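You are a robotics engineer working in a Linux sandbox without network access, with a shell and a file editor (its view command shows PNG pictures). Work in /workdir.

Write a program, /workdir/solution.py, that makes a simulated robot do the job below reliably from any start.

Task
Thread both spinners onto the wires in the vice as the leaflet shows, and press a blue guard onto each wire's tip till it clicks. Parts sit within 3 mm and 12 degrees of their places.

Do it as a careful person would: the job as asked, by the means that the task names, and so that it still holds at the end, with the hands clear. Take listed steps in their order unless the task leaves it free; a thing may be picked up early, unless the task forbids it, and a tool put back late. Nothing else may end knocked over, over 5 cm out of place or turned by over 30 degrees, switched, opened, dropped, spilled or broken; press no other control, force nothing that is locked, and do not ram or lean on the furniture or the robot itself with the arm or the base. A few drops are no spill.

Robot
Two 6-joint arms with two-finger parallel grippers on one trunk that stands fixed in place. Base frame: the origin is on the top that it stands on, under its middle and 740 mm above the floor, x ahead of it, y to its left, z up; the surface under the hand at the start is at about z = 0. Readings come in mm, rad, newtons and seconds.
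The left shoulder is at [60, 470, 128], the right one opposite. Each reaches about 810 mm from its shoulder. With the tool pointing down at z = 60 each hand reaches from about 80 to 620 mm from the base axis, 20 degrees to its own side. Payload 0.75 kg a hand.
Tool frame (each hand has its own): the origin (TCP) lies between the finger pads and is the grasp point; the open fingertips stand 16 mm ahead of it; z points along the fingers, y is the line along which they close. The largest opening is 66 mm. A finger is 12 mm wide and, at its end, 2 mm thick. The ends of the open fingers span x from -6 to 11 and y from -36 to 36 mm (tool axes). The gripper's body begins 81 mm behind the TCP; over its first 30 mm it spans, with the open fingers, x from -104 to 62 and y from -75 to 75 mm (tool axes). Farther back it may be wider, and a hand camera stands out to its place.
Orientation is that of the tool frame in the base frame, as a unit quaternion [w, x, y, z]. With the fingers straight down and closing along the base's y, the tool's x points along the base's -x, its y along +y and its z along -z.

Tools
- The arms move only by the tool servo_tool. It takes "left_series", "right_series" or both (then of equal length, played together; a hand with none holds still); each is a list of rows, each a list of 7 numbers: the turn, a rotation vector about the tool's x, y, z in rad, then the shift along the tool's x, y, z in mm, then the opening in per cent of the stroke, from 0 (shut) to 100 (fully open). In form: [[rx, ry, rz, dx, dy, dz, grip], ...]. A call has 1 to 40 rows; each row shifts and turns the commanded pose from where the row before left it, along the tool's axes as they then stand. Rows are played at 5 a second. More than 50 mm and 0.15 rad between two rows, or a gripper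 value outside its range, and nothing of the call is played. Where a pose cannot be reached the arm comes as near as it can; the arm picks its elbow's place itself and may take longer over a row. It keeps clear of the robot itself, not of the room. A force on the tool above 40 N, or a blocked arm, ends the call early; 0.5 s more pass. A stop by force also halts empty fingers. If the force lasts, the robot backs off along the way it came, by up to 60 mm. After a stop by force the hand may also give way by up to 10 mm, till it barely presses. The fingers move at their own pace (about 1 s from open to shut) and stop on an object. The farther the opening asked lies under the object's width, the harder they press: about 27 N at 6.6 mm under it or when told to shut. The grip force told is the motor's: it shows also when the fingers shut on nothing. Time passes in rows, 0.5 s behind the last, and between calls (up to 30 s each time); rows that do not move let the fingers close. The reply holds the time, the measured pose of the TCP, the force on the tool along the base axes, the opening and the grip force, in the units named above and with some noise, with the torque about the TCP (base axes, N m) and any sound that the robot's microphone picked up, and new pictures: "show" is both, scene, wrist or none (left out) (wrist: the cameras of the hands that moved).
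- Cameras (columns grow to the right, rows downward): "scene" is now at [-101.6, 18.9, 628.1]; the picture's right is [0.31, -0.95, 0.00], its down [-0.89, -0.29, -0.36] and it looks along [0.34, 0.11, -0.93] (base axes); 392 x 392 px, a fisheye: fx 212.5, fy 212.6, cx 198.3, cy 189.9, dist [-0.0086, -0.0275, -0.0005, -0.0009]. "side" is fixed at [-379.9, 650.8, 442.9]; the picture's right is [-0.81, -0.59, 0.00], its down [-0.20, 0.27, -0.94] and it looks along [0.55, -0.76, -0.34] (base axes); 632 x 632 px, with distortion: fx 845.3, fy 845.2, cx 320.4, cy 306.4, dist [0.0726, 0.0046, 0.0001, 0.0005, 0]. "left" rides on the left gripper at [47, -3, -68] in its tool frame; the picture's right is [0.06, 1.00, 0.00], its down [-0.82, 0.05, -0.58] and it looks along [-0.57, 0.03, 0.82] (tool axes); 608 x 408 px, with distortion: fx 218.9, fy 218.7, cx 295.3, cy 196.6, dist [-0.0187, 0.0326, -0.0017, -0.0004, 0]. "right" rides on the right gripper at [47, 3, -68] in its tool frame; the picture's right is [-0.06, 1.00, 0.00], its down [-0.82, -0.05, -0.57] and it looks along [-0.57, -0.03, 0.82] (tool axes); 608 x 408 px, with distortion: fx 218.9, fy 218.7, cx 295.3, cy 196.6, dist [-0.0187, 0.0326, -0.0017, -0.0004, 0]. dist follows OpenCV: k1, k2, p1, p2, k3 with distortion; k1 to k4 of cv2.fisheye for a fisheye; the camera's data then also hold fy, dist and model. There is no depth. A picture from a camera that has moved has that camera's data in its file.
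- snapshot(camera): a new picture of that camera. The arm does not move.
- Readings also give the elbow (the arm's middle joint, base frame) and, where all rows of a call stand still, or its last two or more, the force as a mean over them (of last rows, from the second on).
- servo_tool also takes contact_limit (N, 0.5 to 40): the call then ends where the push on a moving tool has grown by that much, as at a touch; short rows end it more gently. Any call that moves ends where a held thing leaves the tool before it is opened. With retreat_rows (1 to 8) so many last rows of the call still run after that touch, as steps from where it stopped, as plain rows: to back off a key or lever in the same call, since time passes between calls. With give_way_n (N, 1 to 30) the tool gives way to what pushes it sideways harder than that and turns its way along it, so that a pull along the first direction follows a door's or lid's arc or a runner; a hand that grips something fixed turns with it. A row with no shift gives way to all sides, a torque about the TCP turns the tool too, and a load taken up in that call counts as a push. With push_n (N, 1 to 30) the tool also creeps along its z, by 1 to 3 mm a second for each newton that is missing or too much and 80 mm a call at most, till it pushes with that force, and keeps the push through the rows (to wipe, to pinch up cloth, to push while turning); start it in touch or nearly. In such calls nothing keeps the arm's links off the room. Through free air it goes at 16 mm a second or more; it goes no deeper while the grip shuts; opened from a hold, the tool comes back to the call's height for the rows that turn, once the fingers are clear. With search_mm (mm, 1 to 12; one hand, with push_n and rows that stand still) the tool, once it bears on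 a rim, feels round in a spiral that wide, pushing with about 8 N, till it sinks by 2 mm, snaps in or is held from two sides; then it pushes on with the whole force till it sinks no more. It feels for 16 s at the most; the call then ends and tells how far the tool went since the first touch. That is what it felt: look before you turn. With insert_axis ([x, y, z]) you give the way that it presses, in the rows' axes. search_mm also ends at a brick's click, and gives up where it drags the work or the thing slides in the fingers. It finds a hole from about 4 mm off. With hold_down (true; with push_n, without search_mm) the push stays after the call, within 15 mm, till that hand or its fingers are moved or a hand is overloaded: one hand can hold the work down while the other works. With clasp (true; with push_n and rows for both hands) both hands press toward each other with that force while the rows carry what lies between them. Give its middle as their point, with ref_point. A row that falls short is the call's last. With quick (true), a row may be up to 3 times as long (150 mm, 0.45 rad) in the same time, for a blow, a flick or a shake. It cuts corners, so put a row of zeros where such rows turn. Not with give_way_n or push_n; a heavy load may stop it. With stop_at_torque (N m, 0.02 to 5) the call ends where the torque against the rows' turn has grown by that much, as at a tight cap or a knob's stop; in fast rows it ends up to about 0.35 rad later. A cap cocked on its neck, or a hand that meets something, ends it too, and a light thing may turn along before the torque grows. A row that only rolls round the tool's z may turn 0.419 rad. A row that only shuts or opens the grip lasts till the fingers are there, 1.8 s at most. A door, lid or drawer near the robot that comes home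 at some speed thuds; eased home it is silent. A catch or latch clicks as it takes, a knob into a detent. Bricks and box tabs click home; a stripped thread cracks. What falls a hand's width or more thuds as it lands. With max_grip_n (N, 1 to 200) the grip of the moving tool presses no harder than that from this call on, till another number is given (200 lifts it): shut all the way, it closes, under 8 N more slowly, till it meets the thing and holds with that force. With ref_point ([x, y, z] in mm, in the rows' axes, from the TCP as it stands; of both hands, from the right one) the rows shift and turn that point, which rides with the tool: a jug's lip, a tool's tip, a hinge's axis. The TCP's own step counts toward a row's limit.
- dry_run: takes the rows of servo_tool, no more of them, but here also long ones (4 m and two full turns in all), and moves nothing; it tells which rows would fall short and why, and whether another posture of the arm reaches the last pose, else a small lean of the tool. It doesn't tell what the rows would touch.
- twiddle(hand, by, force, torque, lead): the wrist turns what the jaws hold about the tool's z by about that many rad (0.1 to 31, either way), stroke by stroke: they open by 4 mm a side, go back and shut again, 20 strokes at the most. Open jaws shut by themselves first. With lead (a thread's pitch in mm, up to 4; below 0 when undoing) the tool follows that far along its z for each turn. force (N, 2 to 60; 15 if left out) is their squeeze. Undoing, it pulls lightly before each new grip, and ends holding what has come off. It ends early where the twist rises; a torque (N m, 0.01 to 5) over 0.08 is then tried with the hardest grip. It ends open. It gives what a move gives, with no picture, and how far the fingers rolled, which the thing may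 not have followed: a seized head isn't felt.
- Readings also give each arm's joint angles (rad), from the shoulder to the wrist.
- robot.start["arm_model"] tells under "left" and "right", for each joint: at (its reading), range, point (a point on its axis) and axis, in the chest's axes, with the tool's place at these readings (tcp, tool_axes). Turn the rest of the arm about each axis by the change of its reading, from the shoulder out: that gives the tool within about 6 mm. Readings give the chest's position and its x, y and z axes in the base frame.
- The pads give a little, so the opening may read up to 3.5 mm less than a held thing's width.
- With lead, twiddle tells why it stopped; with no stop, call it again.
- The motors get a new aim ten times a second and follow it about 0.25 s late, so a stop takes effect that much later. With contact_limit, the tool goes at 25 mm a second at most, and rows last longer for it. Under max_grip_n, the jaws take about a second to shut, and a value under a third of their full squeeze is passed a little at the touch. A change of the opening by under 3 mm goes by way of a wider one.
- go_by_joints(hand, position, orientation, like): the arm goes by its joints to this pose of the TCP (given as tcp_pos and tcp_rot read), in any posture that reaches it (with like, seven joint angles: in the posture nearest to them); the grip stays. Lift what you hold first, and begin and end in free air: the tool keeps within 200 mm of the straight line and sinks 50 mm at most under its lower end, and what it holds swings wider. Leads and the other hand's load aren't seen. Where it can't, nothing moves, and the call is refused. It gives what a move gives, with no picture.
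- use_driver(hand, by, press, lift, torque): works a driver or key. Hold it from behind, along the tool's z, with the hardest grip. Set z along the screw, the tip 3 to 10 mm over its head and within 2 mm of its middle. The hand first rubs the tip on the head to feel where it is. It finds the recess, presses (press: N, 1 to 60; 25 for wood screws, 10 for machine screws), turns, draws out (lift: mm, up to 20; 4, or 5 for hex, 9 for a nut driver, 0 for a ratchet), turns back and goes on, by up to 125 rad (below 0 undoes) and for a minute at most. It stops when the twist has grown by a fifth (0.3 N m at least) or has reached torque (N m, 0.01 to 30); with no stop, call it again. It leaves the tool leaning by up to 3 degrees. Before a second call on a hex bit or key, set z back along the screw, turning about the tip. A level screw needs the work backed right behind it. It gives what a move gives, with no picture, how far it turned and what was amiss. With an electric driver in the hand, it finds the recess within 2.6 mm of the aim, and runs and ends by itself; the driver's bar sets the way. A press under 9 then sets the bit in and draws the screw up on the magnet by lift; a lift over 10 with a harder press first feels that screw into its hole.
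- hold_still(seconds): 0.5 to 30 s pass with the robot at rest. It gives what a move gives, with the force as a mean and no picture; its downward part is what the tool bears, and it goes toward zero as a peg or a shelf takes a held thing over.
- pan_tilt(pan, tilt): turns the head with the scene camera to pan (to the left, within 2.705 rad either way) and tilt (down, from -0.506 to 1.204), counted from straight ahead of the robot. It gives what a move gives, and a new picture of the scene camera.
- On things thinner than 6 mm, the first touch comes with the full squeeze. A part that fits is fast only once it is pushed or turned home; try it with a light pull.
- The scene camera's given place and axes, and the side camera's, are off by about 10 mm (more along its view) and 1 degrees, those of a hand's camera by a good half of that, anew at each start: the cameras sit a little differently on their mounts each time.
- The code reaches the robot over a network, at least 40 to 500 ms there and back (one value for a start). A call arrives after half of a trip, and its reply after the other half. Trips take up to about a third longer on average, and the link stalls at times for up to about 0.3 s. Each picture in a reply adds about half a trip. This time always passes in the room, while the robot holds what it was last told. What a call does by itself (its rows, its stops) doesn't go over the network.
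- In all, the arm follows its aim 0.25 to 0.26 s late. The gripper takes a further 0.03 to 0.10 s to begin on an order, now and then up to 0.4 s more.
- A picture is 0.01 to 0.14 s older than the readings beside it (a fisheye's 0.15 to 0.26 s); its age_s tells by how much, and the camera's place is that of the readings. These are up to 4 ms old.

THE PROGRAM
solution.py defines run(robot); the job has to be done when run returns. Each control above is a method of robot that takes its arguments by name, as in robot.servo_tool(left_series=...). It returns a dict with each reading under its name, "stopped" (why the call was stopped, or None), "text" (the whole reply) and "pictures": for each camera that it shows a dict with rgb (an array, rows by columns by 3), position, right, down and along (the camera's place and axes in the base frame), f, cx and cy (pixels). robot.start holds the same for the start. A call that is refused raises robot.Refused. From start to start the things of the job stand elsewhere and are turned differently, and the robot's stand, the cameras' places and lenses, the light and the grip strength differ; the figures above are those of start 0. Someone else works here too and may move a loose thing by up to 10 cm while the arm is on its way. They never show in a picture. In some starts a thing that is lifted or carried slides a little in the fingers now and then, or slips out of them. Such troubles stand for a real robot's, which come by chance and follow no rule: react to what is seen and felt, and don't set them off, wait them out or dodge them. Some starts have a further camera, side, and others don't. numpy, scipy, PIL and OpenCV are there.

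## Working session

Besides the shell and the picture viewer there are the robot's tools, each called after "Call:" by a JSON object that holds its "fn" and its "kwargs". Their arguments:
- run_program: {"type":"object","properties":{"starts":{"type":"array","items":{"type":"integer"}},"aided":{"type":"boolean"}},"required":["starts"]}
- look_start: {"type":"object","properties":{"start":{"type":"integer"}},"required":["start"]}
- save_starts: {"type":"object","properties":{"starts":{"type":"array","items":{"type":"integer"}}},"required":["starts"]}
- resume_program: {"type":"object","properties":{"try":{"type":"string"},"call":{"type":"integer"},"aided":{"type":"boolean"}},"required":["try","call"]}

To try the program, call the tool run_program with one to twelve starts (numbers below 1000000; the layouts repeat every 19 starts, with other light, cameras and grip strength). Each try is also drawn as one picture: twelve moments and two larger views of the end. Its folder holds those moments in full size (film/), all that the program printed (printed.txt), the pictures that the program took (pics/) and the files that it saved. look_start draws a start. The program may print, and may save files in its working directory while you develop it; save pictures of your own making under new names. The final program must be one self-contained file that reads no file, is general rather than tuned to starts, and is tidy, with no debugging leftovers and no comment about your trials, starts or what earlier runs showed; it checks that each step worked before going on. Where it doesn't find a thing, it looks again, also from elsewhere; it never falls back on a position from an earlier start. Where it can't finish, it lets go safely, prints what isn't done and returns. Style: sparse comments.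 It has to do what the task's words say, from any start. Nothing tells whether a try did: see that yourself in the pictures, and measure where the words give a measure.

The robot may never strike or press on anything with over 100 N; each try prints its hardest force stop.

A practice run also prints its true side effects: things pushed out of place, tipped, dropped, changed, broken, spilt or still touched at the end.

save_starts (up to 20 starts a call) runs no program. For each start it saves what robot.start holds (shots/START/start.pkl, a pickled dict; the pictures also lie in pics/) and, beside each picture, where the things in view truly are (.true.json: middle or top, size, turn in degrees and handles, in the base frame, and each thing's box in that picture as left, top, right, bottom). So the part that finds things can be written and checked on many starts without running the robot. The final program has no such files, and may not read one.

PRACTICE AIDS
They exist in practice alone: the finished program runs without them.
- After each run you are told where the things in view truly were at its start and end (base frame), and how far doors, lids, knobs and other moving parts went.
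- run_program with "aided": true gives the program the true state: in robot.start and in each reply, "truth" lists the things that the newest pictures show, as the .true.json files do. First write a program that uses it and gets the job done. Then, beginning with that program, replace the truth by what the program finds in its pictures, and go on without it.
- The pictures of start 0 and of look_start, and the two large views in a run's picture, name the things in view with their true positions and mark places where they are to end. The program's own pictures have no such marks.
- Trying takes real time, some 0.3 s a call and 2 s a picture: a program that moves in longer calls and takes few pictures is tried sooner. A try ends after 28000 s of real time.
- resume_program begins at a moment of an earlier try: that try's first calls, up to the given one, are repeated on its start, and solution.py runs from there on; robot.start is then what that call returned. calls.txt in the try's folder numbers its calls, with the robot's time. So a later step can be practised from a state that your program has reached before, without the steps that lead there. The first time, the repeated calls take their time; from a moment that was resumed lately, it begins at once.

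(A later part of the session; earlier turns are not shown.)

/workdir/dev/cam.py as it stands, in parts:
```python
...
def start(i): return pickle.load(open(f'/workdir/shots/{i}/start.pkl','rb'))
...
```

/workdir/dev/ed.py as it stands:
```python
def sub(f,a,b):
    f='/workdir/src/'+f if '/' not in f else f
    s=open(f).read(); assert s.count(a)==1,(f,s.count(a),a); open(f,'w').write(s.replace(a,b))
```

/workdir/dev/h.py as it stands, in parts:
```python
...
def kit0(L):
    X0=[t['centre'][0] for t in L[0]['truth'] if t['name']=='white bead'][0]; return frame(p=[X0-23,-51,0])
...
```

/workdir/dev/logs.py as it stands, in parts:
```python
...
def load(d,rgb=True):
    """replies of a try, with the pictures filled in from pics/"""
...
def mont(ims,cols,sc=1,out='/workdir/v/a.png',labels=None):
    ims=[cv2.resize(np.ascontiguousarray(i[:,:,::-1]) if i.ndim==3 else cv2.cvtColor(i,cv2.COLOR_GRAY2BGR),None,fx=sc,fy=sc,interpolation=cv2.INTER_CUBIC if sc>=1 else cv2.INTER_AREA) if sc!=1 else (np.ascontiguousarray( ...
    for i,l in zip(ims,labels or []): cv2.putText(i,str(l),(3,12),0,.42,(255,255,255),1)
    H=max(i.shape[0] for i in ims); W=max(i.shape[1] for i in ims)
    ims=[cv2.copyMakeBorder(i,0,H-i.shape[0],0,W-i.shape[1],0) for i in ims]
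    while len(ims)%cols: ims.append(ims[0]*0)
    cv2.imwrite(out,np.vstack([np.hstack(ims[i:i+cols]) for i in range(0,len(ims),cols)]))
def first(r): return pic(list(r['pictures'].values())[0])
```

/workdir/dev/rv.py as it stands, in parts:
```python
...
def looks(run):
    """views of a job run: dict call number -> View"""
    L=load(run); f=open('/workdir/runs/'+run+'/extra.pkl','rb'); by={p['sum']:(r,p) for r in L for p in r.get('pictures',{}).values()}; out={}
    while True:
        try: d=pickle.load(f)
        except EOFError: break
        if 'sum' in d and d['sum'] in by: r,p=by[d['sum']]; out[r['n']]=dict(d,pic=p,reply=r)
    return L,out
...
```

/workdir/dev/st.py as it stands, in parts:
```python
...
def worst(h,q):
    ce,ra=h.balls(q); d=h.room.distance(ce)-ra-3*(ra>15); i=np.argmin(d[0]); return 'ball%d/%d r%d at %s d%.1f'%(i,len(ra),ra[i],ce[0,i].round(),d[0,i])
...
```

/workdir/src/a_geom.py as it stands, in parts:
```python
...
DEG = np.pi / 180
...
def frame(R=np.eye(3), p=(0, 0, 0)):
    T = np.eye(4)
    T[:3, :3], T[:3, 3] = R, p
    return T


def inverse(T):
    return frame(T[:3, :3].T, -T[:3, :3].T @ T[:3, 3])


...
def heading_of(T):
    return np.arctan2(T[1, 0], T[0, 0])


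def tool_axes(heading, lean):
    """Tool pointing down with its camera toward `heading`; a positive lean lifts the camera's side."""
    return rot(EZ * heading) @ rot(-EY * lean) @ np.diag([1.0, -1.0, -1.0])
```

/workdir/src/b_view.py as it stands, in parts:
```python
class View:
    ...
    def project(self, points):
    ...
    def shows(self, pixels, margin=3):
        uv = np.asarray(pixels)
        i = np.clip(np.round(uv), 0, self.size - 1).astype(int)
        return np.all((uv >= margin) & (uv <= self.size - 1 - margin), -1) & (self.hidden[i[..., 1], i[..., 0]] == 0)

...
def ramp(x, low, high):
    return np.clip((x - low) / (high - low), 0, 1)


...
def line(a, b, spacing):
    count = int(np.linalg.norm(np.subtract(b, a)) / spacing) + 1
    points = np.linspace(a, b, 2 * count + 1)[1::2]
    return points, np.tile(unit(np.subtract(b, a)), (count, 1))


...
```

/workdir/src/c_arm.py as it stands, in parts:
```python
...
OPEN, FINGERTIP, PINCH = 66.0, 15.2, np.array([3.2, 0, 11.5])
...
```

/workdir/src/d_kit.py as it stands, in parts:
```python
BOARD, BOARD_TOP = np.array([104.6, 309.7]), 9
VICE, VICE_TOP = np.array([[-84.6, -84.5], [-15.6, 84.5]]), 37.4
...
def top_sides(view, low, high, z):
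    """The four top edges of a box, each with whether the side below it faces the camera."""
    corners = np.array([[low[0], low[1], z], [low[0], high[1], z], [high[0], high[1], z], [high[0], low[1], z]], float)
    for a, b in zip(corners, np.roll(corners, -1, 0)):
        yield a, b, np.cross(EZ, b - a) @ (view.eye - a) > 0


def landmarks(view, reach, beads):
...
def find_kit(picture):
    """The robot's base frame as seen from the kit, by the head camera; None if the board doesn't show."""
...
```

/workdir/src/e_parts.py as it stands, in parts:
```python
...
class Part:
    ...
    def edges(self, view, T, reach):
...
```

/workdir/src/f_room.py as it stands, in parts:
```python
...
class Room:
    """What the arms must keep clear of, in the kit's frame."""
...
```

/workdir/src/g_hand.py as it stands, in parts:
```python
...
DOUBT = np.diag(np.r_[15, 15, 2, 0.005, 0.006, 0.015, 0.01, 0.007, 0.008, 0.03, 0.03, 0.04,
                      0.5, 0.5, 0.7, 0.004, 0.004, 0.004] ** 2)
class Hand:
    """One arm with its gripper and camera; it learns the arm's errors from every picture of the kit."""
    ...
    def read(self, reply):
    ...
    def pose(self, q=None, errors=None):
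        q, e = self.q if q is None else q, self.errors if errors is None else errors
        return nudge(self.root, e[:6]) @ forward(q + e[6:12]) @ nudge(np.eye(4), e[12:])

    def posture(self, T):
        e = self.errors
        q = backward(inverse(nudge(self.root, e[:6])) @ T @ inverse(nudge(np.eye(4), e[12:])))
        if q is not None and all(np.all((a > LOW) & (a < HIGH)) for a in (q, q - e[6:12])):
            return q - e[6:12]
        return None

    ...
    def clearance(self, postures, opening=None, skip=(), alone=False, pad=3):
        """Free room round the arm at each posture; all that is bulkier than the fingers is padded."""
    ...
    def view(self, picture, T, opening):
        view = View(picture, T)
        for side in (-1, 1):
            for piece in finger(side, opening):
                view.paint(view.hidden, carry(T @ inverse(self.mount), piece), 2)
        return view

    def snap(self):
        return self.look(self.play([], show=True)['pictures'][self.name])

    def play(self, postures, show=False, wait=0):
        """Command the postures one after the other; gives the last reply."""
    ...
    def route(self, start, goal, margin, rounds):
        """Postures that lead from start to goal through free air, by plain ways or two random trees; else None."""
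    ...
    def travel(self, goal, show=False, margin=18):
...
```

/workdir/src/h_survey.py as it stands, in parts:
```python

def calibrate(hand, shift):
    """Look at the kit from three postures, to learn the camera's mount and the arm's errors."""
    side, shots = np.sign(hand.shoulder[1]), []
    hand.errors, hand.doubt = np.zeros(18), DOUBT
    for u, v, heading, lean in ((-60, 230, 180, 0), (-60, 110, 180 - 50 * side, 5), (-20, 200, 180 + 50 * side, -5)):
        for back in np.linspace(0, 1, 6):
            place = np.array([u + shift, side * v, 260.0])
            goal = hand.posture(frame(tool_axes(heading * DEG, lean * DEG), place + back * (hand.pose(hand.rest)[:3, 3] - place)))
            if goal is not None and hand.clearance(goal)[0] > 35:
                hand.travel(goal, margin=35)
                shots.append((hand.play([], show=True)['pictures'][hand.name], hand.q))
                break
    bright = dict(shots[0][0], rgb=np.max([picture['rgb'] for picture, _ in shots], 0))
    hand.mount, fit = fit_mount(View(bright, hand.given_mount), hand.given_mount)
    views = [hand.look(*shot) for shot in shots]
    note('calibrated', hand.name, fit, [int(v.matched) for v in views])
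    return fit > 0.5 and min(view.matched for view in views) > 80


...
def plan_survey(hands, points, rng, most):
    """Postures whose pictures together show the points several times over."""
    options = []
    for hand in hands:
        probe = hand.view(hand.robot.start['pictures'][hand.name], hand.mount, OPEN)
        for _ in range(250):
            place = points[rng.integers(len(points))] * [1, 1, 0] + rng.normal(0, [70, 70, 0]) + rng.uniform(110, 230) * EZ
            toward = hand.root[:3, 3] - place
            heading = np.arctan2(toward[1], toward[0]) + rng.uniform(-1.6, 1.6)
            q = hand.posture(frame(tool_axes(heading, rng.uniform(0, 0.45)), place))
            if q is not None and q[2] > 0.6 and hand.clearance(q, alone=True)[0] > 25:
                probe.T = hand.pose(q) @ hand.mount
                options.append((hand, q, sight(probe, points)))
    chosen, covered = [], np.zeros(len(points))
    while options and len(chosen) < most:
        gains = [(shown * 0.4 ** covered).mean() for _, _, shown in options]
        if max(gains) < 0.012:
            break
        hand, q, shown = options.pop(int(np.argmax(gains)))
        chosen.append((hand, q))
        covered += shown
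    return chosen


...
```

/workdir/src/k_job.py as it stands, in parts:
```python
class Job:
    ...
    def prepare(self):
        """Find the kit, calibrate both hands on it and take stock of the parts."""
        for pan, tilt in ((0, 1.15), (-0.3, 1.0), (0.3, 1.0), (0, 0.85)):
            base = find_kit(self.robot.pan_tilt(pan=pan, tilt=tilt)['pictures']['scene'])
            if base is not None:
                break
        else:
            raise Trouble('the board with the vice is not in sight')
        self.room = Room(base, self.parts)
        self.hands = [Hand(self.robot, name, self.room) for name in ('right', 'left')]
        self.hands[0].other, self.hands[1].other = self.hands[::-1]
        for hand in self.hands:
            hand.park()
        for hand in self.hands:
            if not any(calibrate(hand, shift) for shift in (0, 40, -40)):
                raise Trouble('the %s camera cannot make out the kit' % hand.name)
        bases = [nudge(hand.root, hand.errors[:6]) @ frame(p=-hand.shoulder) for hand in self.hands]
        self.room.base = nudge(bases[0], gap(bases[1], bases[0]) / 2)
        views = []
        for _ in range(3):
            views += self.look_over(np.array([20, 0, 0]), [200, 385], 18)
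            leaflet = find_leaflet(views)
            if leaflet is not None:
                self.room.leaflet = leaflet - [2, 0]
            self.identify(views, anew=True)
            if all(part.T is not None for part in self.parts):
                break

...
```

Call:
{"fn": "run_program", "kwargs": {"starts": [133,135,138,139,141,143,145,147,149,150], "aided": true}}

```text
start 133: the program ran to its end; ended at 1176 s after 433 calls; force stops 0; side effects: none; picture: runs/023_start133/film.png
truly, at the start (base frame, mm): red sleeve middle [92.0, 95.0, 18.0], turned 121.0 degrees; black bead middle [193.0, 149.0, 22.0], turned -90.0 degrees; brass spinner body middle [90.0, -188.0, 22.0], turned -41.0 degrees; yellow bead middle [245.0, 89.0, 22.0], turned -90.0 degrees; brass bell weight middle [185.0, -85.0, 16.0], turned 139.0 degrees; red bead middle [141.0, 149.0, 22.0], turned -90.0 degrees; silver twin blade middle [39.0, -214.0, 6.0], turned -9.0 degrees; red bead middle [245.0, 209.0, 22.0], turned -90.0 degrees; green sleeve middle [337.0, -97.0, 9.0], turned 81.0 degrees; white bead middle [193.0, 89.0, 22.0], turned -90.0 degrees; silver spinner body middle [155.0, -230.0, 19.0], turned 57.0 degrees; orange bead middle [245.0, 149.0, 22.0], turned -90.0 degrees; yellow bead middle [141.0, 89.0, 22.0], turned -90.0 degrees; brass twin blade middle [285.0, -190.0, 6.0], turned -106.0 degrees; black bead middle [193.0, 209.0, 22.0], turned -90.0 degrees; blue tip guard middle [151.0, 268.0, 8.0], turned -160.0 degrees
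truly, at the end (base frame, mm): red sleeve middle [120.0, -1.0, 76.0], turned 25.0 degrees; black bead middle [120.0, -101.0, 153.0], turned 60.0 degrees; brass spinner body middle [120.0, -2.0, 108.0], turned 67.0 degrees; yellow bead middle [120.0, -101.0, 131.0], turned -6.0 degrees; brass bell weight middle [120.0, -1.0, 138.0], turned 32.0 degrees; red bead middle [120.0, -2.0, 149.0], turned 104.0 degrees; silver twin blade middle [120.0, -1.0, 161.0], turned -89.0 degrees; red bead middle [121.0, -1.0, 172.0], turned 104.0 degrees; green sleeve middle [120.0, -101.0, 76.0], turned 172.0 degrees; white bead middle [120.0, -101.0, 90.0], turned 150.0 degrees; silver spinner body middle [120.0, -102.0, 105.0], turned 175.0 degrees; orange bead middle [119.0, -101.0, 120.0], turned 75.0 degrees; yellow bead middle [121.0, -1.0, 126.0], turned 150.0 degrees; brass twin blade middle [120.0, -101.0, 142.0], turned 90.0 degrees; black bead middle [120.0, -1.0, 90.0], turned -167.0 degrees; blue tip guard middle [120.0, -1.0, 192.0], turned -41.0 degrees
Both spinners are threaded and their guards have clicked home.

start 135: the program ran to its end; ended at 1285 s after 424 calls; force stops 0; side effects: none; picture: runs/023_start135/film.png
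truly, at the start (base frame, mm): red sleeve middle [186.0, -241.0, 18.0], turned 31.0 degrees; black bead middle [243.0, 149.0, 22.0], turned -90.0 degrees; brass spinner body middle [282.0, -242.0, 22.0], turned -125.0 degrees; yellow bead middle [295.0, 89.0, 22.0], turned -90.0 degrees; brass bell weight middle [254.0, -160.0, 16.0], turned -32.0 degrees; red bead middle [191.0, 149.0, 22.0], turned -90.0 degrees; silver twin blade middle [183.0, -336.0, 15.0], turned 134.0 degrees; red bead middle [295.0, 209.0, 22.0], turned -90.0 degrees; green sleeve middle [332.0, -269.0, 9.0], turned -63.0 degrees; white bead middle [243.0, 89.0, 22.0], turned -90.0 degrees; silver spinner body middle [126.0, -308.0, 19.0], turned -50.0 degrees; orange bead middle [295.0, 149.0, 22.0], turned -90.0 degrees; yellow bead middle [191.0, 89.0, 22.0], turned -90.0 degrees; brass twin blade middle [315.0, -306.0, 15.0], turned -164.0 degrees; black bead middle [243.0, 209.0, 22.0], turned -90.0 degrees; blue tip guard middle [265.0, -111.0, 17.0], turned 51.0 degrees
truly, at the end (base frame, mm): red sleeve middle [171.0, -1.0, 76.0], turned -41.0 degrees; black bead middle [170.0, -1.0, 90.0], turned 31.0 degrees; brass spinner body middle [170.0, -1.0, 108.0], turned 8.0 degrees; yellow bead middle [170.0, -1.0, 126.0], turned -150.0 degrees; brass bell weight middle [170.0, -1.0, 138.0], turned -141.0 degrees; red bead middle [171.0, -1.0, 149.0], turned 165.0 degrees; silver twin blade middle [170.0, -2.0, 161.0], turned -89.0 degrees; red bead middle [171.0, -1.0, 172.0], turned 120.0 degrees; green sleeve middle [170.0, -101.0, 76.0], turned 67.0 degrees; white bead middle [170.0, -101.0, 90.0], turned 173.0 degrees; silver spinner body middle [171.0, -102.0, 105.0],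 turned 109.0 degrees; orange bead middle [170.0, -101.0, 120.0], turned 150.0 degrees; yellow bead middle [170.0, -101.0, 131.0], turned 7.0 degrees; brass twin blade middle [170.0, -101.0, 142.0], turned -89.0 degrees; black bead middle [170.0, -100.0, 153.0], turned 137.0 degrees; blue tip guard middle [170.0, -1.0, 192.0], turned -110.0 degrees
Both spinners are threaded and their guards have clicked home.

start 138: the program ran to its end; ended at 1192 s after 443 calls; force stops 0; side effects: none; picture: runs/023_start138/film.png
truly, at the start (base frame, mm): red sleeve middle [388.0, -174.0, 9.0], turned 121.0 degrees; black bead middle [293.0, 149.0, 22.0], turned -90.0 degrees; brass spinner body middle [187.0, -296.0, 22.0], turned -20.0 degrees; yellow bead middle [345.0, 89.0, 22.0], turned -90.0 degrees; brass bell weight middle [325.0, -267.0, 16.0], turned 151.0 degrees; red bead middle [241.0, 149.0, 22.0], turned -90.0 degrees; silver twin blade middle [256.0, -232.0, 15.0], turned 103.0 degrees; red bead middle [345.0, 209.0, 22.0], turned -90.0 degrees; green sleeve middle [215.0, -311.0, 18.0], turned 14.0 degrees; white bead middle [293.0, 89.0, 22.0], turned -90.0 degrees; silver spinner body middle [448.0, -259.0, 10.0], turned -136.0 degrees; orange bead middle [345.0, 149.0, 22.0], turned -90.0 degrees; yellow bead middle [241.0, 89.0, 22.0], turned -90.0 degrees; brass twin blade middle [429.0, -190.0, 6.0], turned -56.0 degrees; black bead middle [293.0, 209.0, 22.0], turned -90.0 degrees; blue tip guard middle [422.0, 88.0, 8.0], turned -126.0 degrees
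truly, at the end (base frame, mm): red sleeve middle [220.0, -1.0, 76.0], turned -142.0 degrees; black bead middle [221.0, -101.0, 153.0], turned -132.0 degrees; brass spinner body middle [220.0, -2.0, 108.0], turned 102.0 degrees; yellow bead middle [221.0, -101.0, 131.0], turned 165.0 degrees; brass bell weight middle [221.0, -1.0, 138.0], turned 19.0 degrees; red bead middle [220.0, -1.0, 172.0], turned 0.0 degrees; silver twin blade middle [220.0, -1.0, 161.0], turned -89.0 degrees; red bead middle [221.0, -1.0, 149.0], turned 30.0 degrees; green sleeve middle [220.0, -101.0, 76.0], turned -114.0 degrees; white bead middle [220.0, -102.0, 90.0], turned -170.0 degrees; silver spinner body middle [220.0, -102.0, 105.0], turned -54.0 degrees; orange bead middle [220.0, -102.0, 120.0], turned 179.0 degrees; yellow bead middle [220.0, -1.0, 126.0], turned 45.0 degrees; brass twin blade middle [220.0, -101.0, 142.0], turned -89.0 degrees; black bead middle [220.0, -1.0, 90.0], turned 16.0 degrees; blue tip guard middle [220.0, -101.0, 173.0], turned 148.0 degrees
Both spinners are threaded and their guards have clicked home.

start 139: the program ran to its end; ended at 1148 s after 452 calls; force stops 0; side effects: none; picture: runs/023_start139/film.png
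truly, at the start (base frame, mm): red sleeve middle [323.0, -371.0, 5.0], turned 34.0 degrees; black bead middle [243.0, 149.0, 22.0], turned -90.0 degrees; brass spinner body middle [314.0, -23.0, 22.0], turned -11.0 degrees; yellow bead middle [295.0, 89.0, 22.0], turned -90.0 degrees; brass bell weight middle [340.0, -136.0, 7.0], turned -153.0 degrees; red bead middle [191.0, 149.0, 22.0], turned -90.0 degrees; silver twin blade middle [132.0, -303.0, 15.0], turned 34.0 degrees; red bead middle [295.0, 209.0, 22.0], turned -90.0 degrees; green sleeve middle [391.0, -219.0, 9.0], turned 127.0 degrees; white bead middle [243.0, 89.0, 22.0], turned -90.0 degrees; silver spinner body middle [136.0, -235.0, 19.0], turned 86.0 degrees; orange bead middle [295.0, 149.0, 22.0], turned -90.0 degrees; yellow bead middle [191.0, 89.0, 22.0], turned -90.0 degrees; brass twin blade middle [391.0, -111.0, 6.0], turned -67.0 degrees; black bead middle [243.0, 209.0, 22.0], turned -90.0 degrees; blue tip guard middle [147.0, -201.0, 17.0], turned 132.0 degrees
truly, at the end (base frame, mm): red sleeve middle [170.0, -1.0, 76.0], turned 142.0 degrees; black bead middle [170.0, -101.0, 153.0], turned 150.0 degrees; brass spinner body middle [170.0, -1.0, 108.0], turned -139.0 degrees; yellow bead middle [170.0, 0.0, 126.0], turned 163.0 degrees; brass bell weight middle [170.0, 0.0, 138.0], turned -54.0 degrees; red bead middle [170.0, -1.0, 149.0], turned 0.0 degrees; silver twin blade middle [169.0, 0.0, 161.0], turned -89.0 degrees; red bead middle [170.0, -2.0, 172.0], turned 59.0 degrees; green sleeve middle [170.0, -102.0, 76.0], turned -134.0 degrees; white bead middle [169.0, -101.0, 90.0], turned 144.0 degrees; silver spinner body middle [170.0, -101.0, 105.0], turned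 -127.0 degrees; orange bead middle [170.0, -101.0, 120.0], turned 14.0 degrees; yellow bead middle [171.0, -101.0, 131.0], turned 7.0 degrees; brass twin blade middle [170.0, -101.0, 142.0], turned -89.0 degrees; black bead middle [170.0, -1.0, 90.0], turned 105.0 degrees; blue tip guard middle [170.0, -1.0, 192.0], turned 24.0 degrees
Both spinners are threaded and their guards have clicked home.

start 141: the program ran to its end; ended at 1067 s after 412 calls; force stops 0; side effects: none; picture: runs/023_start141/film.png
truly, at the start (base frame, mm): red sleeve middle [341.0, -45.0, 5.0], turned 83.0 degrees; black bead middle [243.0, 149.0, 22.0], turned -90.0 degrees; brass spinner body middle [341.0, -383.0, 6.0], turned -116.0 degrees; yellow bead middle [295.0, 89.0, 22.0], turned -90.0 degrees; brass bell weight middle [100.0, -42.0, 7.0], turned 83.0 degrees; red bead middle [191.0, 149.0, 22.0], turned -90.0 degrees; silver twin blade middle [349.0, 125.0, 6.0], turned 50.0 degrees; red bead middle [295.0, 209.0, 22.0], turned -90.0 degrees; green sleeve middle [261.0, -57.0, 18.0], turned 29.0 degrees; white bead middle [243.0, 89.0, 22.0], turned -90.0 degrees; silver spinner body middle [371.0, -31.0, 10.0], turned 45.0 degrees; orange bead middle [295.0, 149.0, 22.0], turned -90.0 degrees; yellow bead middle [191.0, 89.0, 22.0], turned -90.0 degrees; brass twin blade middle [316.0, -312.0, 15.0], turned -46.0 degrees; black bead middle [243.0, 209.0, 22.0], turned -90.0 degrees; blue tip guard middle [290.0, 37.0, 17.0], turned 73.0 degrees
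truly, at the end (base frame, mm): red sleeve middle [171.0, -1.0, 76.0], turned -140.0 degrees; black bead middle [170.0, -2.0, 90.0], turned 105.0 degrees; brass spinner body middle [170.0, -2.0, 108.0], turned -174.0 degrees; yellow bead middle [171.0, -101.0, 131.0], turned -5.0 degrees; brass bell weight middle [170.0, -1.0, 138.0], turned -143.0 degrees; red bead middle [171.0, -1.0, 149.0], turned 106.0 degrees; silver twin blade middle [170.0, -1.0, 161.0], turned -89.0 degrees; red bead middle [171.0, -1.0, 172.0], turned 120.0 degrees; green sleeve middle [171.0, -101.0, 76.0], turned 136.0 degrees; white bead middle [169.0, -101.0, 90.0], turned -6.0 degrees; silver spinner body middle [170.0, -101.0, 105.0], turned 144.0 degrees; orange bead middle [170.0, -102.0, 120.0], turned -120.0 degrees; yellow bead middle [170.0, -1.0, 126.0], turned 0.0 degrees; brass twin blade middle [170.0, -101.0, 142.0], turned -90.0 degrees; black bead middle [170.0, -102.0, 153.0], turned 179.0 degrees; blue tip guard middle [170.0, -1.0, 192.0], turned 177.0 degrees
Both spinners are threaded and their guards have clicked home.

start 143: the program ran to its end; ended at 1328 s after 427 calls; force stops 0; side effects: none; picture: runs/023_start143/film.png
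truly, at the start (base frame, mm): red sleeve middle [162.0, -217.0, 18.0], turned -61.0 degrees; black bead middle [243.0, 149.0, 22.0], turned -90.0 degrees; brass spinner body middle [266.0, 21.0, 22.0], turned -82.0 degrees; yellow bead middle [295.0, 89.0, 22.0], turned -90.0 degrees; brass bell weight middle [259.0, -88.0, 16.0], turned 108.0 degrees; red bead middle [191.0, 149.0, 22.0], turned -90.0 degrees; silver twin blade middle [287.0, 114.0, 15.0], turned 179.0 degrees; red bead middle [295.0, 209.0, 22.0], turned -90.0 degrees; green sleeve middle [310.0, -20.0, 18.0], turned -10.0 degrees; white bead middle [243.0, 89.0, 22.0], turned -90.0 degrees; silver spinner body middle [383.0, 37.0, 10.0], turned 121.0 degrees; orange bead middle [295.0, 149.0, 22.0], turned -90.0 degrees; yellow bead middle [191.0, 89.0, 22.0], turned -90.0 degrees; brass twin blade middle [174.0, -159.0, 15.0], turned -176.0 degrees; black bead middle [243.0, 209.0, 22.0], turned -90.0 degrees; blue tip guard middle [381.0, -208.0, 8.0], turned -125.0 degrees
truly, at the end (base frame, mm): red sleeve middle [171.0, -1.0, 76.0], turned 171.0 degrees; black bead middle [170.0, -101.0, 153.0], turned 45.0 degrees; brass spinner body middle [171.0, -1.0, 108.0], turned 52.0 degrees; yellow bead middle [170.0, -102.0, 131.0], turned 0.0 degrees; brass bell weight middle [170.0, -1.0, 138.0], turned 3.0 degrees; red bead middle [170.0, -1.0, 149.0], turned 3.0 degrees; silver twin blade middle [170.0, -1.0, 161.0], turned 91.0 degrees; red bead middle [171.0, -1.0, 172.0], turned -2.0 degrees; green sleeve middle [171.0, -101.0, 76.0], turned 3.0 degrees; white bead middle [170.0, -101.0, 90.0], turned -5.0 degrees; silver spinner body middle [170.0, -101.0, 105.0], turned -142.0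 degrees; orange bead middle [170.0, -102.0, 120.0], turned 150.0 degrees; yellow bead middle [171.0, -1.0, 126.0], turned 44.0 degrees; brass twin blade middle [170.0, -100.0, 142.0], turned -90.0 degrees; black bead middle [170.0, -1.0, 90.0], turned 60.0 degrees; blue tip guard middle [170.0, -101.0, 173.0], turned -35.0 degrees
Both spinners are threaded and their guards have clicked home.

start 145: the program ran to its end; ended at 38 s after 24 calls; force stops 0; side effects: none; picture: runs/023_start145/film.png
truly, at the start (base frame, mm): red sleeve middle [134.0, -347.0, 18.0], turned 147.0 degrees; black bead middle [193.0, 149.0, 22.0], turned -90.0 degrees; brass spinner body middle [49.0, -237.0, 13.0], turned -74.0 degrees; yellow bead middle [245.0, 89.0, 22.0], turned -90.0 degrees; brass bell weight middle [260.0, -161.0, 16.0], turned -67.0 degrees; red bead middle [141.0, 149.0, 22.0], turned -90.0 degrees; silver twin blade middle [271.0, -235.0, 15.0], turned -132.0 degrees; red bead middle [245.0, 209.0, 22.0], turned -90.0 degrees; green sleeve middle [119.0, -178.0, 18.0], turned -126.0 degrees; white bead middle [193.0, 89.0, 22.0], turned -90.0 degrees; silver spinner body middle [292.0, 83.0, 6.0], turned -84.0 degrees; orange bead middle [245.0, 149.0, 22.0], turned -90.0 degrees; yellow bead middle [141.0, 89.0, 22.0], turned -90.0 degrees; brass twin blade middle [325.0, -36.0, 6.0], turned -85.0 degrees; black bead middle [193.0, 209.0, 22.0], turned -90.0 degrees; blue tip guard middle [316.0, -222.0, 8.0], turned -159.0 degrees
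truly, at the end (base frame, mm): red sleeve middle [134.0, -347.0, 18.0], turned 147.0 degrees; black bead middle [193.0, 149.0, 22.0], turned -90.0 degrees; brass spinner body middle [49.0, -237.0, 13.0], turned -74.0 degrees; yellow bead middle [245.0, 89.0, 22.0], turned -90.0 degrees; brass bell weight middle [260.0, -161.0, 16.0], turned -67.0 degrees; red bead middle [141.0, 149.0, 22.0], turned -90.0 degrees; silver twin blade middle [271.0, -235.0, 15.0], turned -132.0 degrees; red bead middle [245.0, 209.0, 22.0], turned -90.0 degrees; green sleeve middle [119.0, -178.0, 18.0], turned -126.0 degrees; white bead middle [193.0, 89.0, 22.0], turned -90.0 degrees; silver spinner body middle [292.0, 83.0, 6.0], turned -84.0 degrees; orange bead middle [245.0, 149.0, 22.0], turned -90.0 degrees; yellow bead middle [141.0, 89.0, 22.0], turned -90.0 degrees; brass twin blade middle [325.0, -36.0, 6.0], turned -85.0 degrees; black bead middle [193.0, 209.0, 22.0], turned -90.0 degrees; blue tip guard middle [316.0, -222.0, 8.0], turned -159.0 degrees
Stopped: the right camera cannot make out the kit. Not done: red sleeve on the long wire, green sleeve on the short wire, black bead on the long wire, white bead on the short wire, brass body on the long wire, silver body on the short wire, yellow bead on the long wire, orange bead on the short wire, brass bell on the long wire, yellow bead on the short wire, red bead on the long wire, brass blade on the short wire, silver blade on the long wire, black bead on the short wire, red bead on the long wire, blue guard on the short wire, blue guard on the long wire.

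start 147: the program ran to its end; ended at 1295 s after 493 calls; force stops 0; side effects: none; picture: runs/023_start147/film.png
truly, at the start (base frame, mm): red sleeve middle [204.0, -369.0, 9.0], turned 65.0 degrees; black bead middle [243.0, 149.0, 22.0], turned -90.0 degrees; brass spinner body middle [284.0, -332.0, 22.0], turned 83.0 degrees; yellow bead middle [295.0, 89.0, 22.0], turned -90.0 degrees; brass bell weight middle [368.0, -45.0, 8.0], turned 108.0 degrees; red bead middle [191.0, 149.0, 22.0], turned -90.0 degrees; silver twin blade middle [342.0, 69.0, 7.0], turned 143.0 degrees; red bead middle [295.0, 209.0, 22.0], turned -90.0 degrees; green sleeve middle [232.0, 40.0, 18.0], turned -148.0 degrees; white bead middle [243.0, 89.0, 22.0], turned -90.0 degrees; silver spinner body middle [348.0, -217.0, 10.0], turned -12.0 degrees; orange bead middle [295.0, 149.0, 22.0], turned -90.0 degrees; yellow bead middle [191.0, 89.0, 22.0], turned -90.0 degrees; brass twin blade middle [186.0, -205.0, 16.0], turned -134.0 degrees; black bead middle [243.0, 209.0, 22.0], turned -90.0 degrees; blue tip guard middle [99.0, -264.0, 8.0], turned -135.0 degrees
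truly, at the end (base frame, mm): red sleeve middle [170.0, -1.0, 76.0], turned -155.0 degrees; black bead middle [170.0, 0.0, 90.0], turned 0.0 degrees; brass spinner body middle [170.0, -2.0, 108.0], turned -174.0 degrees; yellow bead middle [170.0, -1.0, 126.0], turned -1.0 degrees; brass bell weight middle [171.0, -2.0, 138.0], turned 42.0 degrees; red bead middle [170.0, -1.0, 149.0], turned 60.0 degrees; silver twin blade middle [170.0, -1.0, 161.0], turned 90.0 degrees; red bead middle [170.0, -2.0, 172.0], turned 105.0 degrees; green sleeve middle [170.0, -100.0, 76.0], turned 54.0 degrees; white bead middle [170.0, -101.0, 90.0], turned 147.0 degrees; silver spinner body middle [170.0, -101.0, 105.0], turned 71.0 degrees; orange bead middle [170.0, -102.0, 120.0], turned 15.0 degrees; yellow bead middle [170.0, -101.0, 131.0], turned 5.0 degrees; brass twin blade middle [170.0, -101.0, 142.0], turned 90.0 degrees; black bead middle [170.0, -100.0, 153.0], turned 15.0 degrees; blue tip guard middle [170.0, -1.0, 192.0], turned 31.0 degrees
Trying again: the brass body is no longer where it was
Both spinners are threaded and their guards have clicked home.

start 149: the program ran to its end; ended at 1068 s after 426 calls; force stops 0; side effects: none; picture: runs/023_start149/film.png
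truly, at the start (base frame, mm): red sleeve middle [259.0, 35.0, 18.0], turned 121.0 degrees; black bead middle [243.0, 149.0, 22.0], turned -90.0 degrees; brass spinner body middle [385.0, -129.0, 13.0], turned 153.0 degrees; yellow bead middle [295.0, 89.0, 22.0], turned -90.0 degrees; brass bell weight middle [164.0, -283.0, 16.0], turned 131.0 degrees; red bead middle [191.0, 149.0, 22.0], turned -90.0 degrees; silver twin blade middle [321.0, -228.0, 15.0], turned -130.0 degrees; red bead middle [295.0, 209.0, 22.0], turned -90.0 degrees; green sleeve middle [224.0, -298.0, 18.0], turned 125.0 degrees; white bead middle [243.0, 89.0, 22.0], turned -90.0 degrees; silver spinner body middle [376.0, -44.0, 10.0], turned 171.0 degrees; orange bead middle [295.0, 149.0, 22.0], turned -90.0 degrees; yellow bead middle [191.0, 89.0, 22.0], turned -90.0 degrees; brass twin blade middle [233.0, -368.0, 8.0], turned 77.0 degrees; black bead middle [243.0, 209.0, 22.0], turned -90.0 degrees; blue tip guard middle [156.0, 56.0, 17.0], turned 70.0 degrees
truly, at the end (base frame, mm): red sleeve middle [170.0, -2.0, 76.0], turned -111.0 degrees; black bead middle [171.0, -101.0, 153.0], turned 21.0 degrees; brass spinner body middle [170.0, -2.0, 108.0], turned -3.0 degrees; yellow bead middle [170.0, -101.0, 131.0], turned -7.0 degrees; brass bell weight middle [170.0, -1.0, 138.0], turned -141.0 degrees; red bead middle [170.0, -1.0, 149.0], turned 11.0 degrees; silver twin blade middle [170.0, -1.0, 161.0], turned -89.0 degrees; red bead middle [169.0, -1.0, 172.0], turned 1.0 degrees; green sleeve middle [171.0, -101.0, 76.0], turned 78.0 degrees; white bead middle [169.0, -101.0, 90.0], turned 171.0 degrees; silver spinner body middle [170.0, -102.0, 105.0], turned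 -95.0 degrees; orange bead middle [170.0, -101.0, 120.0], turned -121.0 degrees; yellow bead middle [170.0, -1.0, 126.0], turned -2.0 degrees; brass twin blade middle [171.0, -101.0, 142.0], turned -90.0 degrees; black bead middle [170.0, -1.0, 90.0], turned 104.0 degrees; blue tip guard middle [170.0, -101.0, 173.0], turned 52.0 degrees
Trying again: the brass body is no longer where it was
Both spinners are threaded and their guards have clicked home.

start 150: the program ran to its end; ended at 1190 s after 432 calls; force stops 0; side effects: none; picture: runs/023_start150/film.png
truly, at the start (base frame, mm): red sleeve middle [230.0, -385.0, 9.0], turned -99.0 degrees; black bead middle [243.0, 149.0, 22.0], turned -90.0 degrees; brass spinner body middle [144.0, 86.0, 22.0], turned 8.0 degrees; yellow bead middle [295.0, 89.0, 22.0], turned -90.0 degrees; red bead middle [191.0, 149.0, 22.0], turned -90.0 degrees; silver twin blade middle [319.0, -126.0, 15.0], turned 132.0 degrees; red bead middle [295.0, 209.0, 22.0], turned -90.0 degrees; green sleeve middle [99.0, -267.0, 9.0], turned 23.0 degrees; white bead middle [243.0, 89.0, 22.0], turned -90.0 degrees; silver spinner body middle [362.0, -318.0, 10.0], turned -46.0 degrees; orange bead middle [295.0, 149.0, 22.0], turned -90.0 degrees; yellow bead middle [191.0, 89.0, 22.0], turned -90.0 degrees; brass twin blade middle [354.0, 9.0, 6.0], turned 33.0 degrees; black bead middle [243.0, 209.0, 22.0], turned -90.0 degrees; blue tip guard middle [245.0, -149.0, 17.0], turned -26.0 degrees; blue tip guard middle [226.0, -54.0, 17.0], turned 37.0 degrees
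truly, at the end (base frame, mm): red sleeve middle [170.0, -1.0, 76.0], turned 23.0 degrees; black bead middle [171.0, -101.0, 153.0], turned 15.0 degrees; brass spinner body middle [170.0, -1.0, 108.0], turned -113.0 degrees; yellow bead middle [170.0, -101.0, 131.0], turned -2.0 degrees; brass bell weight middle [170.0, -1.0, 138.0], turned 137.0 degrees; red bead middle [170.0, -1.0, 149.0], turned 64.0 degrees; silver twin blade middle [170.0, 0.0, 161.0], turned 90.0 degrees; red bead middle [170.0, -1.0, 172.0], turned 60.0 degrees; green sleeve middle [170.0, -101.0, 76.0], turned -150.0 degrees; white bead middle [170.0, -100.0, 90.0], turned 150.0 degrees; silver spinner body middle [170.0, -101.0, 105.0], turned 58.0 degrees; orange bead middle [170.0, -101.0, 120.0], turned 120.0 degrees; yellow bead middle [170.0, -1.0, 126.0], turned 150.0 degrees; brass twin blade middle [170.0, -101.0, 142.0], turned -89.0 degrees; black bead middle [170.0, -1.0, 90.0], turned 0.0 degrees; blue tip guard middle [170.0, -1.0, 192.0], turned -160.0 degrees
Trying again: the black bead missed the wire
Both spinners are threaded and their guards have clicked home.
```

```bash
cd /workdir; export OMP_NUM_THREADS=1 OPENBLAS_NUM_THREADS=1
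cat runs/023_start145/notes.txt; grep -h calibrated runs/02[1-3]*/notes.txt runs/01[89]*/notes.txt | awk '{print $4,$5}' | sort -k2 -n | head -12 | tr '\n' ';'; cat > dev/tmp.py <<'E'
from dev.rv import *
L,D=looks('023_start145'); P=[first(r) for r in L if r.get('pictures') and r['name']=='servo_tool'][:3]
bright=np.max([p['rgb'] for p in P],0); mont([p['rgb'] for p in P]+[bright],2)
E
python3 -m dev.tmp
```

```text
11 t15 calibrated right 0.97 [90 296 20]
17 t25 calibrated right 0.97 [87 327 17]
23 t36 calibrated right 0.97 [90 338 19]
24 t38 END
right 0.84;right 0.92;left 0.94;left 0.94;left 0.95;left 0.95;right 0.95;right 0.95;left 0.96;left 0.96;left 0.96;left 0.96;
```

View /workdir/v/a.png

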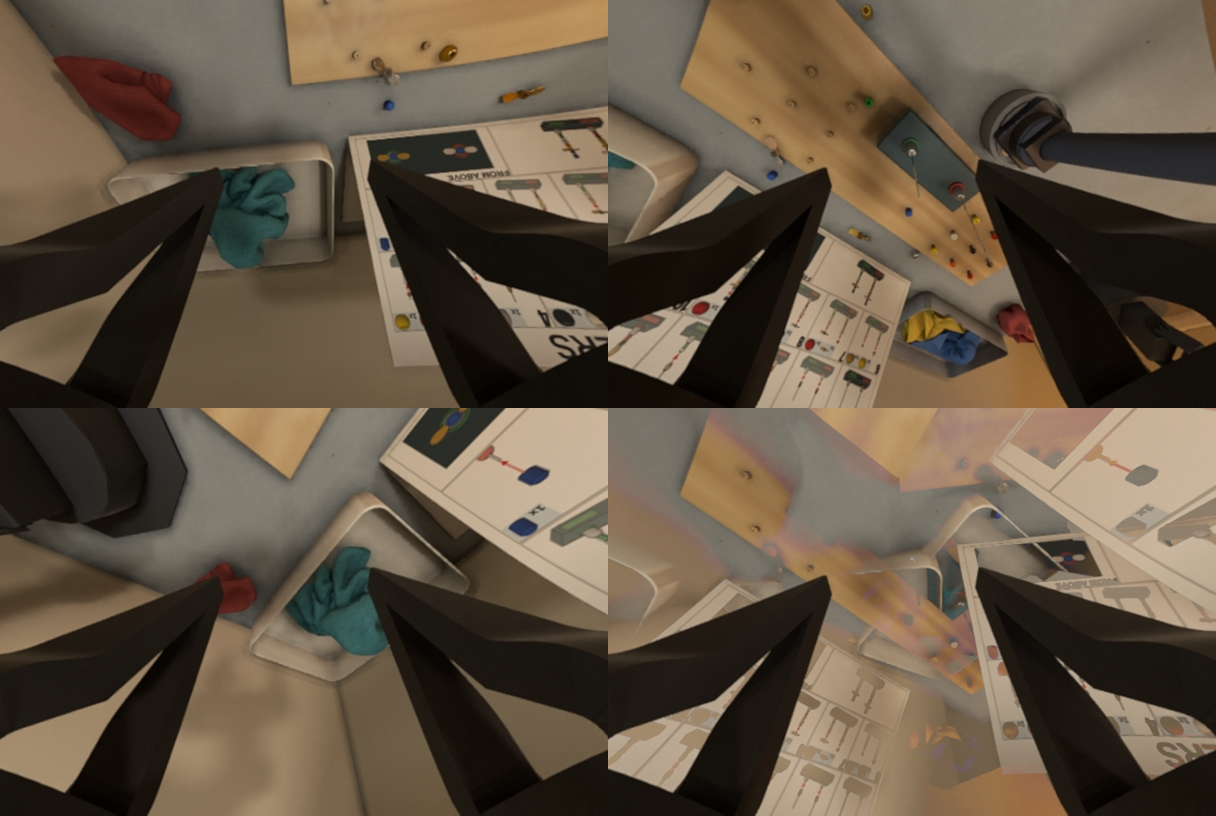

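```bash
cd /workdir; export OMP_NUM_THREADS=1 OPENBLAS_NUM_THREADS=1; grep -h calibrated runs/02[1-3]*/notes.txt runs/01[89]*/notes.txt | awk '{gsub(/[\[\]]/,""); m=$6; if($7<m)m=$7; if($8<m)m=$8; print m,$4,$6,$7,$8}' | sort -n | head -14 | tr '\n' ';'; cat > dev/tmp.py <<'E'
from dev.rv import *
from dev.st import worst
class R0:
    def __init__(s,L): s.start=L[0]
for run in ('023_start145','023_start133'):
    L=load(run); base=find_kit(first(L[1])); print(run,base[:3,3],heading_of(base),inverse(kit0(L))[:3,3])
    room=Room(base,[]); hands=[Hand(R0(L),n,room) for n in ('right','left')]; hands[0].other,hands[1].other=hands[::-1]
    for h in hands: h.q=h.aim=h.rest
    hand=hands[0]; side=-1
    for u, v, heading, lean in ((-60, 230, 180, 0), (-60, 110, 180 - 50 * side, 5), (-20, 200, 180 + 50 * side, -5)):
        o=[]
        for back in np.linspace(0, 1, 6):
            place = np.array([u, side * v, 260.0])
            goal = hand.posture(frame(tool_axes(heading * DEG, lean * DEG), place + back * (hand.pose(hand.rest)[:3, 3] - place)))
            o.append('None' if goal is None else '%d'%hand.clearance(goal)[0]+(' '+worst(hand,goal) if back==0 else ''))
        print('  ',o)
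E
python3 -m dev.tmp
```

```text
 right 322 166 ;12 right 80 323 12;17 right 87 327 17;19 right 90 338 19;20 right 90 296 20;25 right 111 306 25;56 right 99 265 56;60 right 103 273 60;74 right 150 239 74;81 right 81 293 112;93 right 96 272 93;95 right 99 286 95;96 left 265 222 96;99 right 107 313 99;023_start145 [-161.36   43.11    0.  ] 0.014484611454342662 [-170.   51.    0.]
   ['-18 ball44/46 r36 at [ -86. -579.  388.] d-18.4', '-23', '-15', '3', '27', '50']
   ['88 ball24/46 r2 at [-87. -89. 247.] d88.6', '68', '42', '31', '37', '55']
   ['22 ball44/46 r36 at [ -88. -538.  408.] d23.0', '11', '7', '12', '25', '42']
023_start133 [-164.42   55.69    0.  ] 0.020166670611230477 [-170.   51.    0.]
   ['-16 ball44/46 r36 at [ -91. -577.  382.] d-16.1', '-17', '-5', '15', '40', '63']
   ['88 ball24/46 r2 at [-87. -89. 247.] d88.6', '72', '50', '42', '49', '67']
   ['25 ball44/46 r36 at [ -93. -536.  404.] d25.0', '16', '16', '24', '38', '55']
```

```bash
cd /workdir; export OMP_NUM_THREADS=1 OPENBLAS_NUM_THREADS=1; python3 - <<'E'
import sys; sys.path.insert(0,'dev')
from ed import sub
s=open('src/h_survey.py').read()
a=s.index("def calibrate("); b=s.index("    bright = dict(")
s=s[:a]+'''def overview(hand, heading, rng):
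    """The posture with about that heading, well clear of everything, whose picture holds most of the kit's edges."""
    probe, options = hand.probe(), [(0, hand.rest)]
    boxes = (-BOARD, BOARD, BOARD_TOP), (*VICE, VICE_TOP)
    rim = np.vstack([line(a, b, 15)[0] for box in boxes for a, b, _ in top_sides(probe, *box)])
    for u, v, turn, lean in rng.uniform([-140, 0, -0.2, -0.1], [60, 260, 0.2, 0.4], (150, 4)):
        q = hand.posture(frame(tool_axes(heading + turn, lean), [u, v * np.sign(hand.shoulder[1]), 260]))
        if q is not None and hand.clearance(q)[0] > 35:
            probe.T = hand.pose(q) @ hand.mount
            options.append((probe.shows(probe.project(rim), 20) @ ramp(np.linalg.norm(rim - probe.eye, axis=1), 650, 400), q))
    return max(options, key=lambda option: option[0])[1]


def calibrate(hand, rng):
    """Look at the kit from three postures, to learn the camera's mount and the arm's errors."""
    hand.errors, hand.doubt, shots = np.zeros(18), DOUBT, []
    for turn in np.sign(hand.shoulder[1]) * np.array([-50, -10, 30]) * DEG:
        hand.travel(overview(hand, np.pi + turn, rng), margin=35)
        shots.append((hand.play([], show=True)['pictures'][hand.name], hand.q))
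'''+s[b:]
s=s.replace("min(view.matched for view in views) > 80","np.median([view.matched for view in views]) > 120")
s=s.replace("probe = hand.view(hand.robot.start['pictures'][hand.name], hand.mount, OPEN)","probe = hand.probe()")
open('src/h_survey.py','w').write(s)
sub('g_hand.py','''    def snap(self):''','''    def probe(self):
        """A view that serves to try out what the open hand's camera would see."""
        return self.view(self.robot.start['pictures'][self.name], self.mount, OPEN)

    def snap(self):''')
sub('k_job.py',"calibrate(hand, shift) for shift in (0, 40, -40)","calibrate(hand, self.rng) for _ in range(4)")
E
cat > dev/tmp.py <<'E'
from dev.rv import *
class R0:
    def __init__(s,L): s.start=dict(L[0],pictures={k:dict(p,rgb=np.zeros((408,608,3))) for k,p in L[0]['pictures'].items()})
for run in ('023_start145','023_start133','023_start135','023_start138','022_start123'):
    L=load(run); base=find_kit(first(L[1])); print(run,base[:3,3])
    room=Room(base,[]); hands=[Hand(R0(L),n,room) for n in ('right','left')]; hands[0].other,hands[1].other=hands[::-1]
    for h in hands: h.q=h.aim=h.rest
    for hand in hands:
        o=[]; rng=np.random.default_rng(0); last=hand.rest
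        for turn in np.sign(hand.shoulder[1]) * np.array([-50, -10, 30]) * DEG:
            q=overview(hand,np.pi+turn,rng); v=hand.probe(); v.T=hand.pose(q)@hand.mount
            o.append('%s n%d c%d %s'%(hand.pose(q)[:2,3].round(),sum(g.count for g in landmarks(v,3,[])),hand.clearance(q)[0],hand.route(last,q,35,0) is not None)); last=q
        print('  ',hand.name,o)
E
time python3 -m dev.tmp
```

```text
023_start145 [-161.36   43.11    0.  ]
   right ['[-105. -152.] n512 c93 True', '[ -7. -57.] n521 c81 True', '[-34. -37.] n500 c73 True']
   left ['[-87. 140.] n442 c55 True', '[ 9. 70.] n465 c67 True', '[-14.  31.] n503 c56 True']
023_start133 [-164.42   55.69    0.  ]
   right ['[-105. -152.] n512 c93 True', '[ -7. -57.] n521 c81 True', '[-34. -37.] n501 c73 True']
   left ['[-87. 140.] n442 c53 True', '[-7. 57.] n512 c65 True', '[-14.  31.] n502 c56 True']
023_start135 [-207.91   41.42    0.  ]
   right ['[-105. -152.] n513 c95 True', '[ -7. -57.] n520 c81 True', '[-34. -37.] n501 c73 True']
   left ['[-138.  126.] n489 c43 True', '[-111.   14.] n451 c75 True', '[-14.  31.] n503 c56 True']
023_start138 [-277.28   50.59    0.  ]
   right ['[-88. -41.] n495 c74 True', '[-91.  -6.] n466 c75 True', '[-34. -37.] n500 c73 True']
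   left ['[-80. 175.] n456 c112 True', '[-130.   69.] n455 c97 True', '[-111.   61.] n405 c68 True']
022_start123 [-313.51   46.56    0.  ]
   right ['[-105. -152.] n513 c123 True', '[ -7. -57.] n521 c81 True', '[-34. -37.] n501 c73 True']
   left ['[-123.   92.] n451 c94 True', '[-130.   69.] n432 c97 True', '[-116.   58.] n411 c72 True']
real	0m24.480s
user	0m22.609s
sys	0m1.391s
```

```bash
cd /workdir; for r in 023_start150 022_start115; do n=$(grep -n -m1 "missed the wire" runs/$r/notes.txt | cut -d: -f1); sed -n "$((n-22)),$((n+16))p" runs/$r/notes.txt | grep -v approach | cut -c1-120; echo; done
```

```text
329 t948 recheck black bead 0.70 [-0.02 0.02 -0.07 -0. -0. -0. ] 124
330 t950 down [ 0.79 -0.46 -10.42] [-0.9 0.18 0.04 -0. 0. 0. ]
332 t952 shut 11.70 12.80 [-0.82 0.28 -0.57 0. 0. 0. ]
336 t966 held black bead 0.47 [-0.12 0.29 -0.69 -0.01 -0.05 -0.01] 243
336 t966  SLID 0.49 0.02 [ 0.01 0.4 -0.88 -0.04 -0.05 -0.02]
340 t975 held black bead 0.58 [ 0.08 -0.22 -0.13 0.02 -0.03 0.01] 226
340 t975  SLID 0.61 0.02 [ 0.05 -0.38 -0.1 0.07 -0.03 0.03]
340 t975 over tip [0.68 0.46 5.01]
344 t984 held black bead 0.70 [ 0.15 0.04 -0.22 -0. -0.01 0. ] 220
344 t984 over tip [0.15 0.32 4.83]
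345 t987  force [-0.60 -3.30 9.60]
345 t987 held black bead 0.75 [ 0.05 0.01 -0.11 -0. -0.02 -0. ] 218
345 t987 entered [ 1.94 -0.63 1.27]
346 t990  force [2.10 0.20 2.60]
346 t990 held black bead 0.70 [ 0.11 -0.01 -0.11 -0. -0. -0. ] 212
346 t990 entered [ 6.63 0.26 -6.86]
346 t990 TROUBLE the black bead missed the wire
349 t995 held black bead 0.74 [ 0.09 0.03 -0.11 -0. -0.01 0. ] 252
350 t997 held black bead 0.74 [ 0.15 0.03 -0.19 -0. -0.02 -0. ] 281
355 t1009 held black bead 0.70 [ 0.02 0.04 -0.06 -0. -0.02 -0. ] 248
355 t1009 over tip [-0.19 0.01 4.88]
356 t1012  force [-0.50 -11.10 2.50]
356 t1012 held black bead 0.78 [ 0.06 -0. -0.16 -0. -0.03 0. ] 235
356 t1012 entered [-0.68 0.22 -7.38]
357 t1014  force [-0.30 -6.20 2.70]
357 t1014 held black bead 0.62 [ 0.74 0.02 -0.14 -0. 0.07 -0. ] 217
357 t1014  SLID 0.66 0.02 [ 0.97 0.01 -0.14 0.19 0.02 0.18]
357 t1014 low [ 0.03 -0.25 -0.37]
361 t1024 on wire black bead 0.60 [ 0.71 -0.44 1.25] 2.76 True

99 t309 PICK black bead right lean 16.00 cost 0.13 26.77 1.19 True
101 t319 recheck black bead 0.81 [-0.23 -0.02 -0.03 0. -0. -0. ] 142
104 t325 recheck black bead 0.76 [ 0.01 0.2 -0. -0. 0. 0. ] 32
105 t328 down [ 0.86 -0.18 -12.48] [-1.02 0.25 0.02 0. 0.01 0.01]
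107 t330 shut 11.00 12.77 [-0.9 0.18 -0.18 0. 0.01 0.01]
110 t343 held black bead 0.53 [-0.39 -0.11 -0.31 -0.01 0.03 -0. ] 297
110 t343  SLID 0.57 0.02 [ 0.02 0.01 -0.63 0.72 -0. 0.37]
116 t358 held black bead 0.60 [ 0.09 0.01 -0.2 0. -0. 0. ] 227
116 t358 over tip [0.19 0.42 5.77]
117 t360  force [1.40 3.80 9.60]
117 t360 held black bead 0.60 [ 0.2 0.01 -0.32 0. -0. 0. ] 233
117 t360 entered [0.62 1.54 1.18]
118 t363  force [1.80 4.10 3.70]
118 t363 held black bead 0.58 [ 0.4 -0.01 -0.27 0. 0.01 0. ] 221
118 t363 entered [ 3.51 3.15 -6.73]
118 t363 TROUBLE the black bead missed the wire
121 t368 held black bead 0.59 [-0.16 -0.03 0.07 -0. -0. -0. ] 244
121 t368  SLID 0.61 0.02 [-0.11 -0. 0.03 0.02 -0.22 -0.04]
121 t368 SET DOWN black bead [58. 0. 15.36] 0.68
127 t387 PICK black bead right lean 47.51 cost 0.15 26.80 0 True
128 t391 recheck black bead 0.67 [-1.53 1.24 -0.09 0. 0. 0. ] 81
130 t400 inspect black bead 0.66 [-1.16 1.38 -0.9 0.71 0.53 -1.24]
130 t400 PICK black bead left lean 16.00 cost 0.10 26.80 0.93 True
132 t418 recheck black bead 0.44 [ 0.3 -0.02 0. -0. 0. 0. ] 132
135 t425 recheck black bead 0.39 [-0.07 -0.29 -0.05 0. -0. -0. ] 51
136 t427 down [ 0.83 -0.37 -11.2 ] [-0.26 -1.33 1.55 -0. 0. -0. ]
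138 t430 shut 11.70 12.80 [-0.29 -1.05 1.16 0. 0. -0. ]
141 t442 held black bead 0.65 [-0.05 -0.01 -0.03 -0.02 -0.02 -0.01] 362
141 t442  SLID 0.70 0.02 [-0.06 0.1 -0.02 -0.07 -0.03 -0.01]
```

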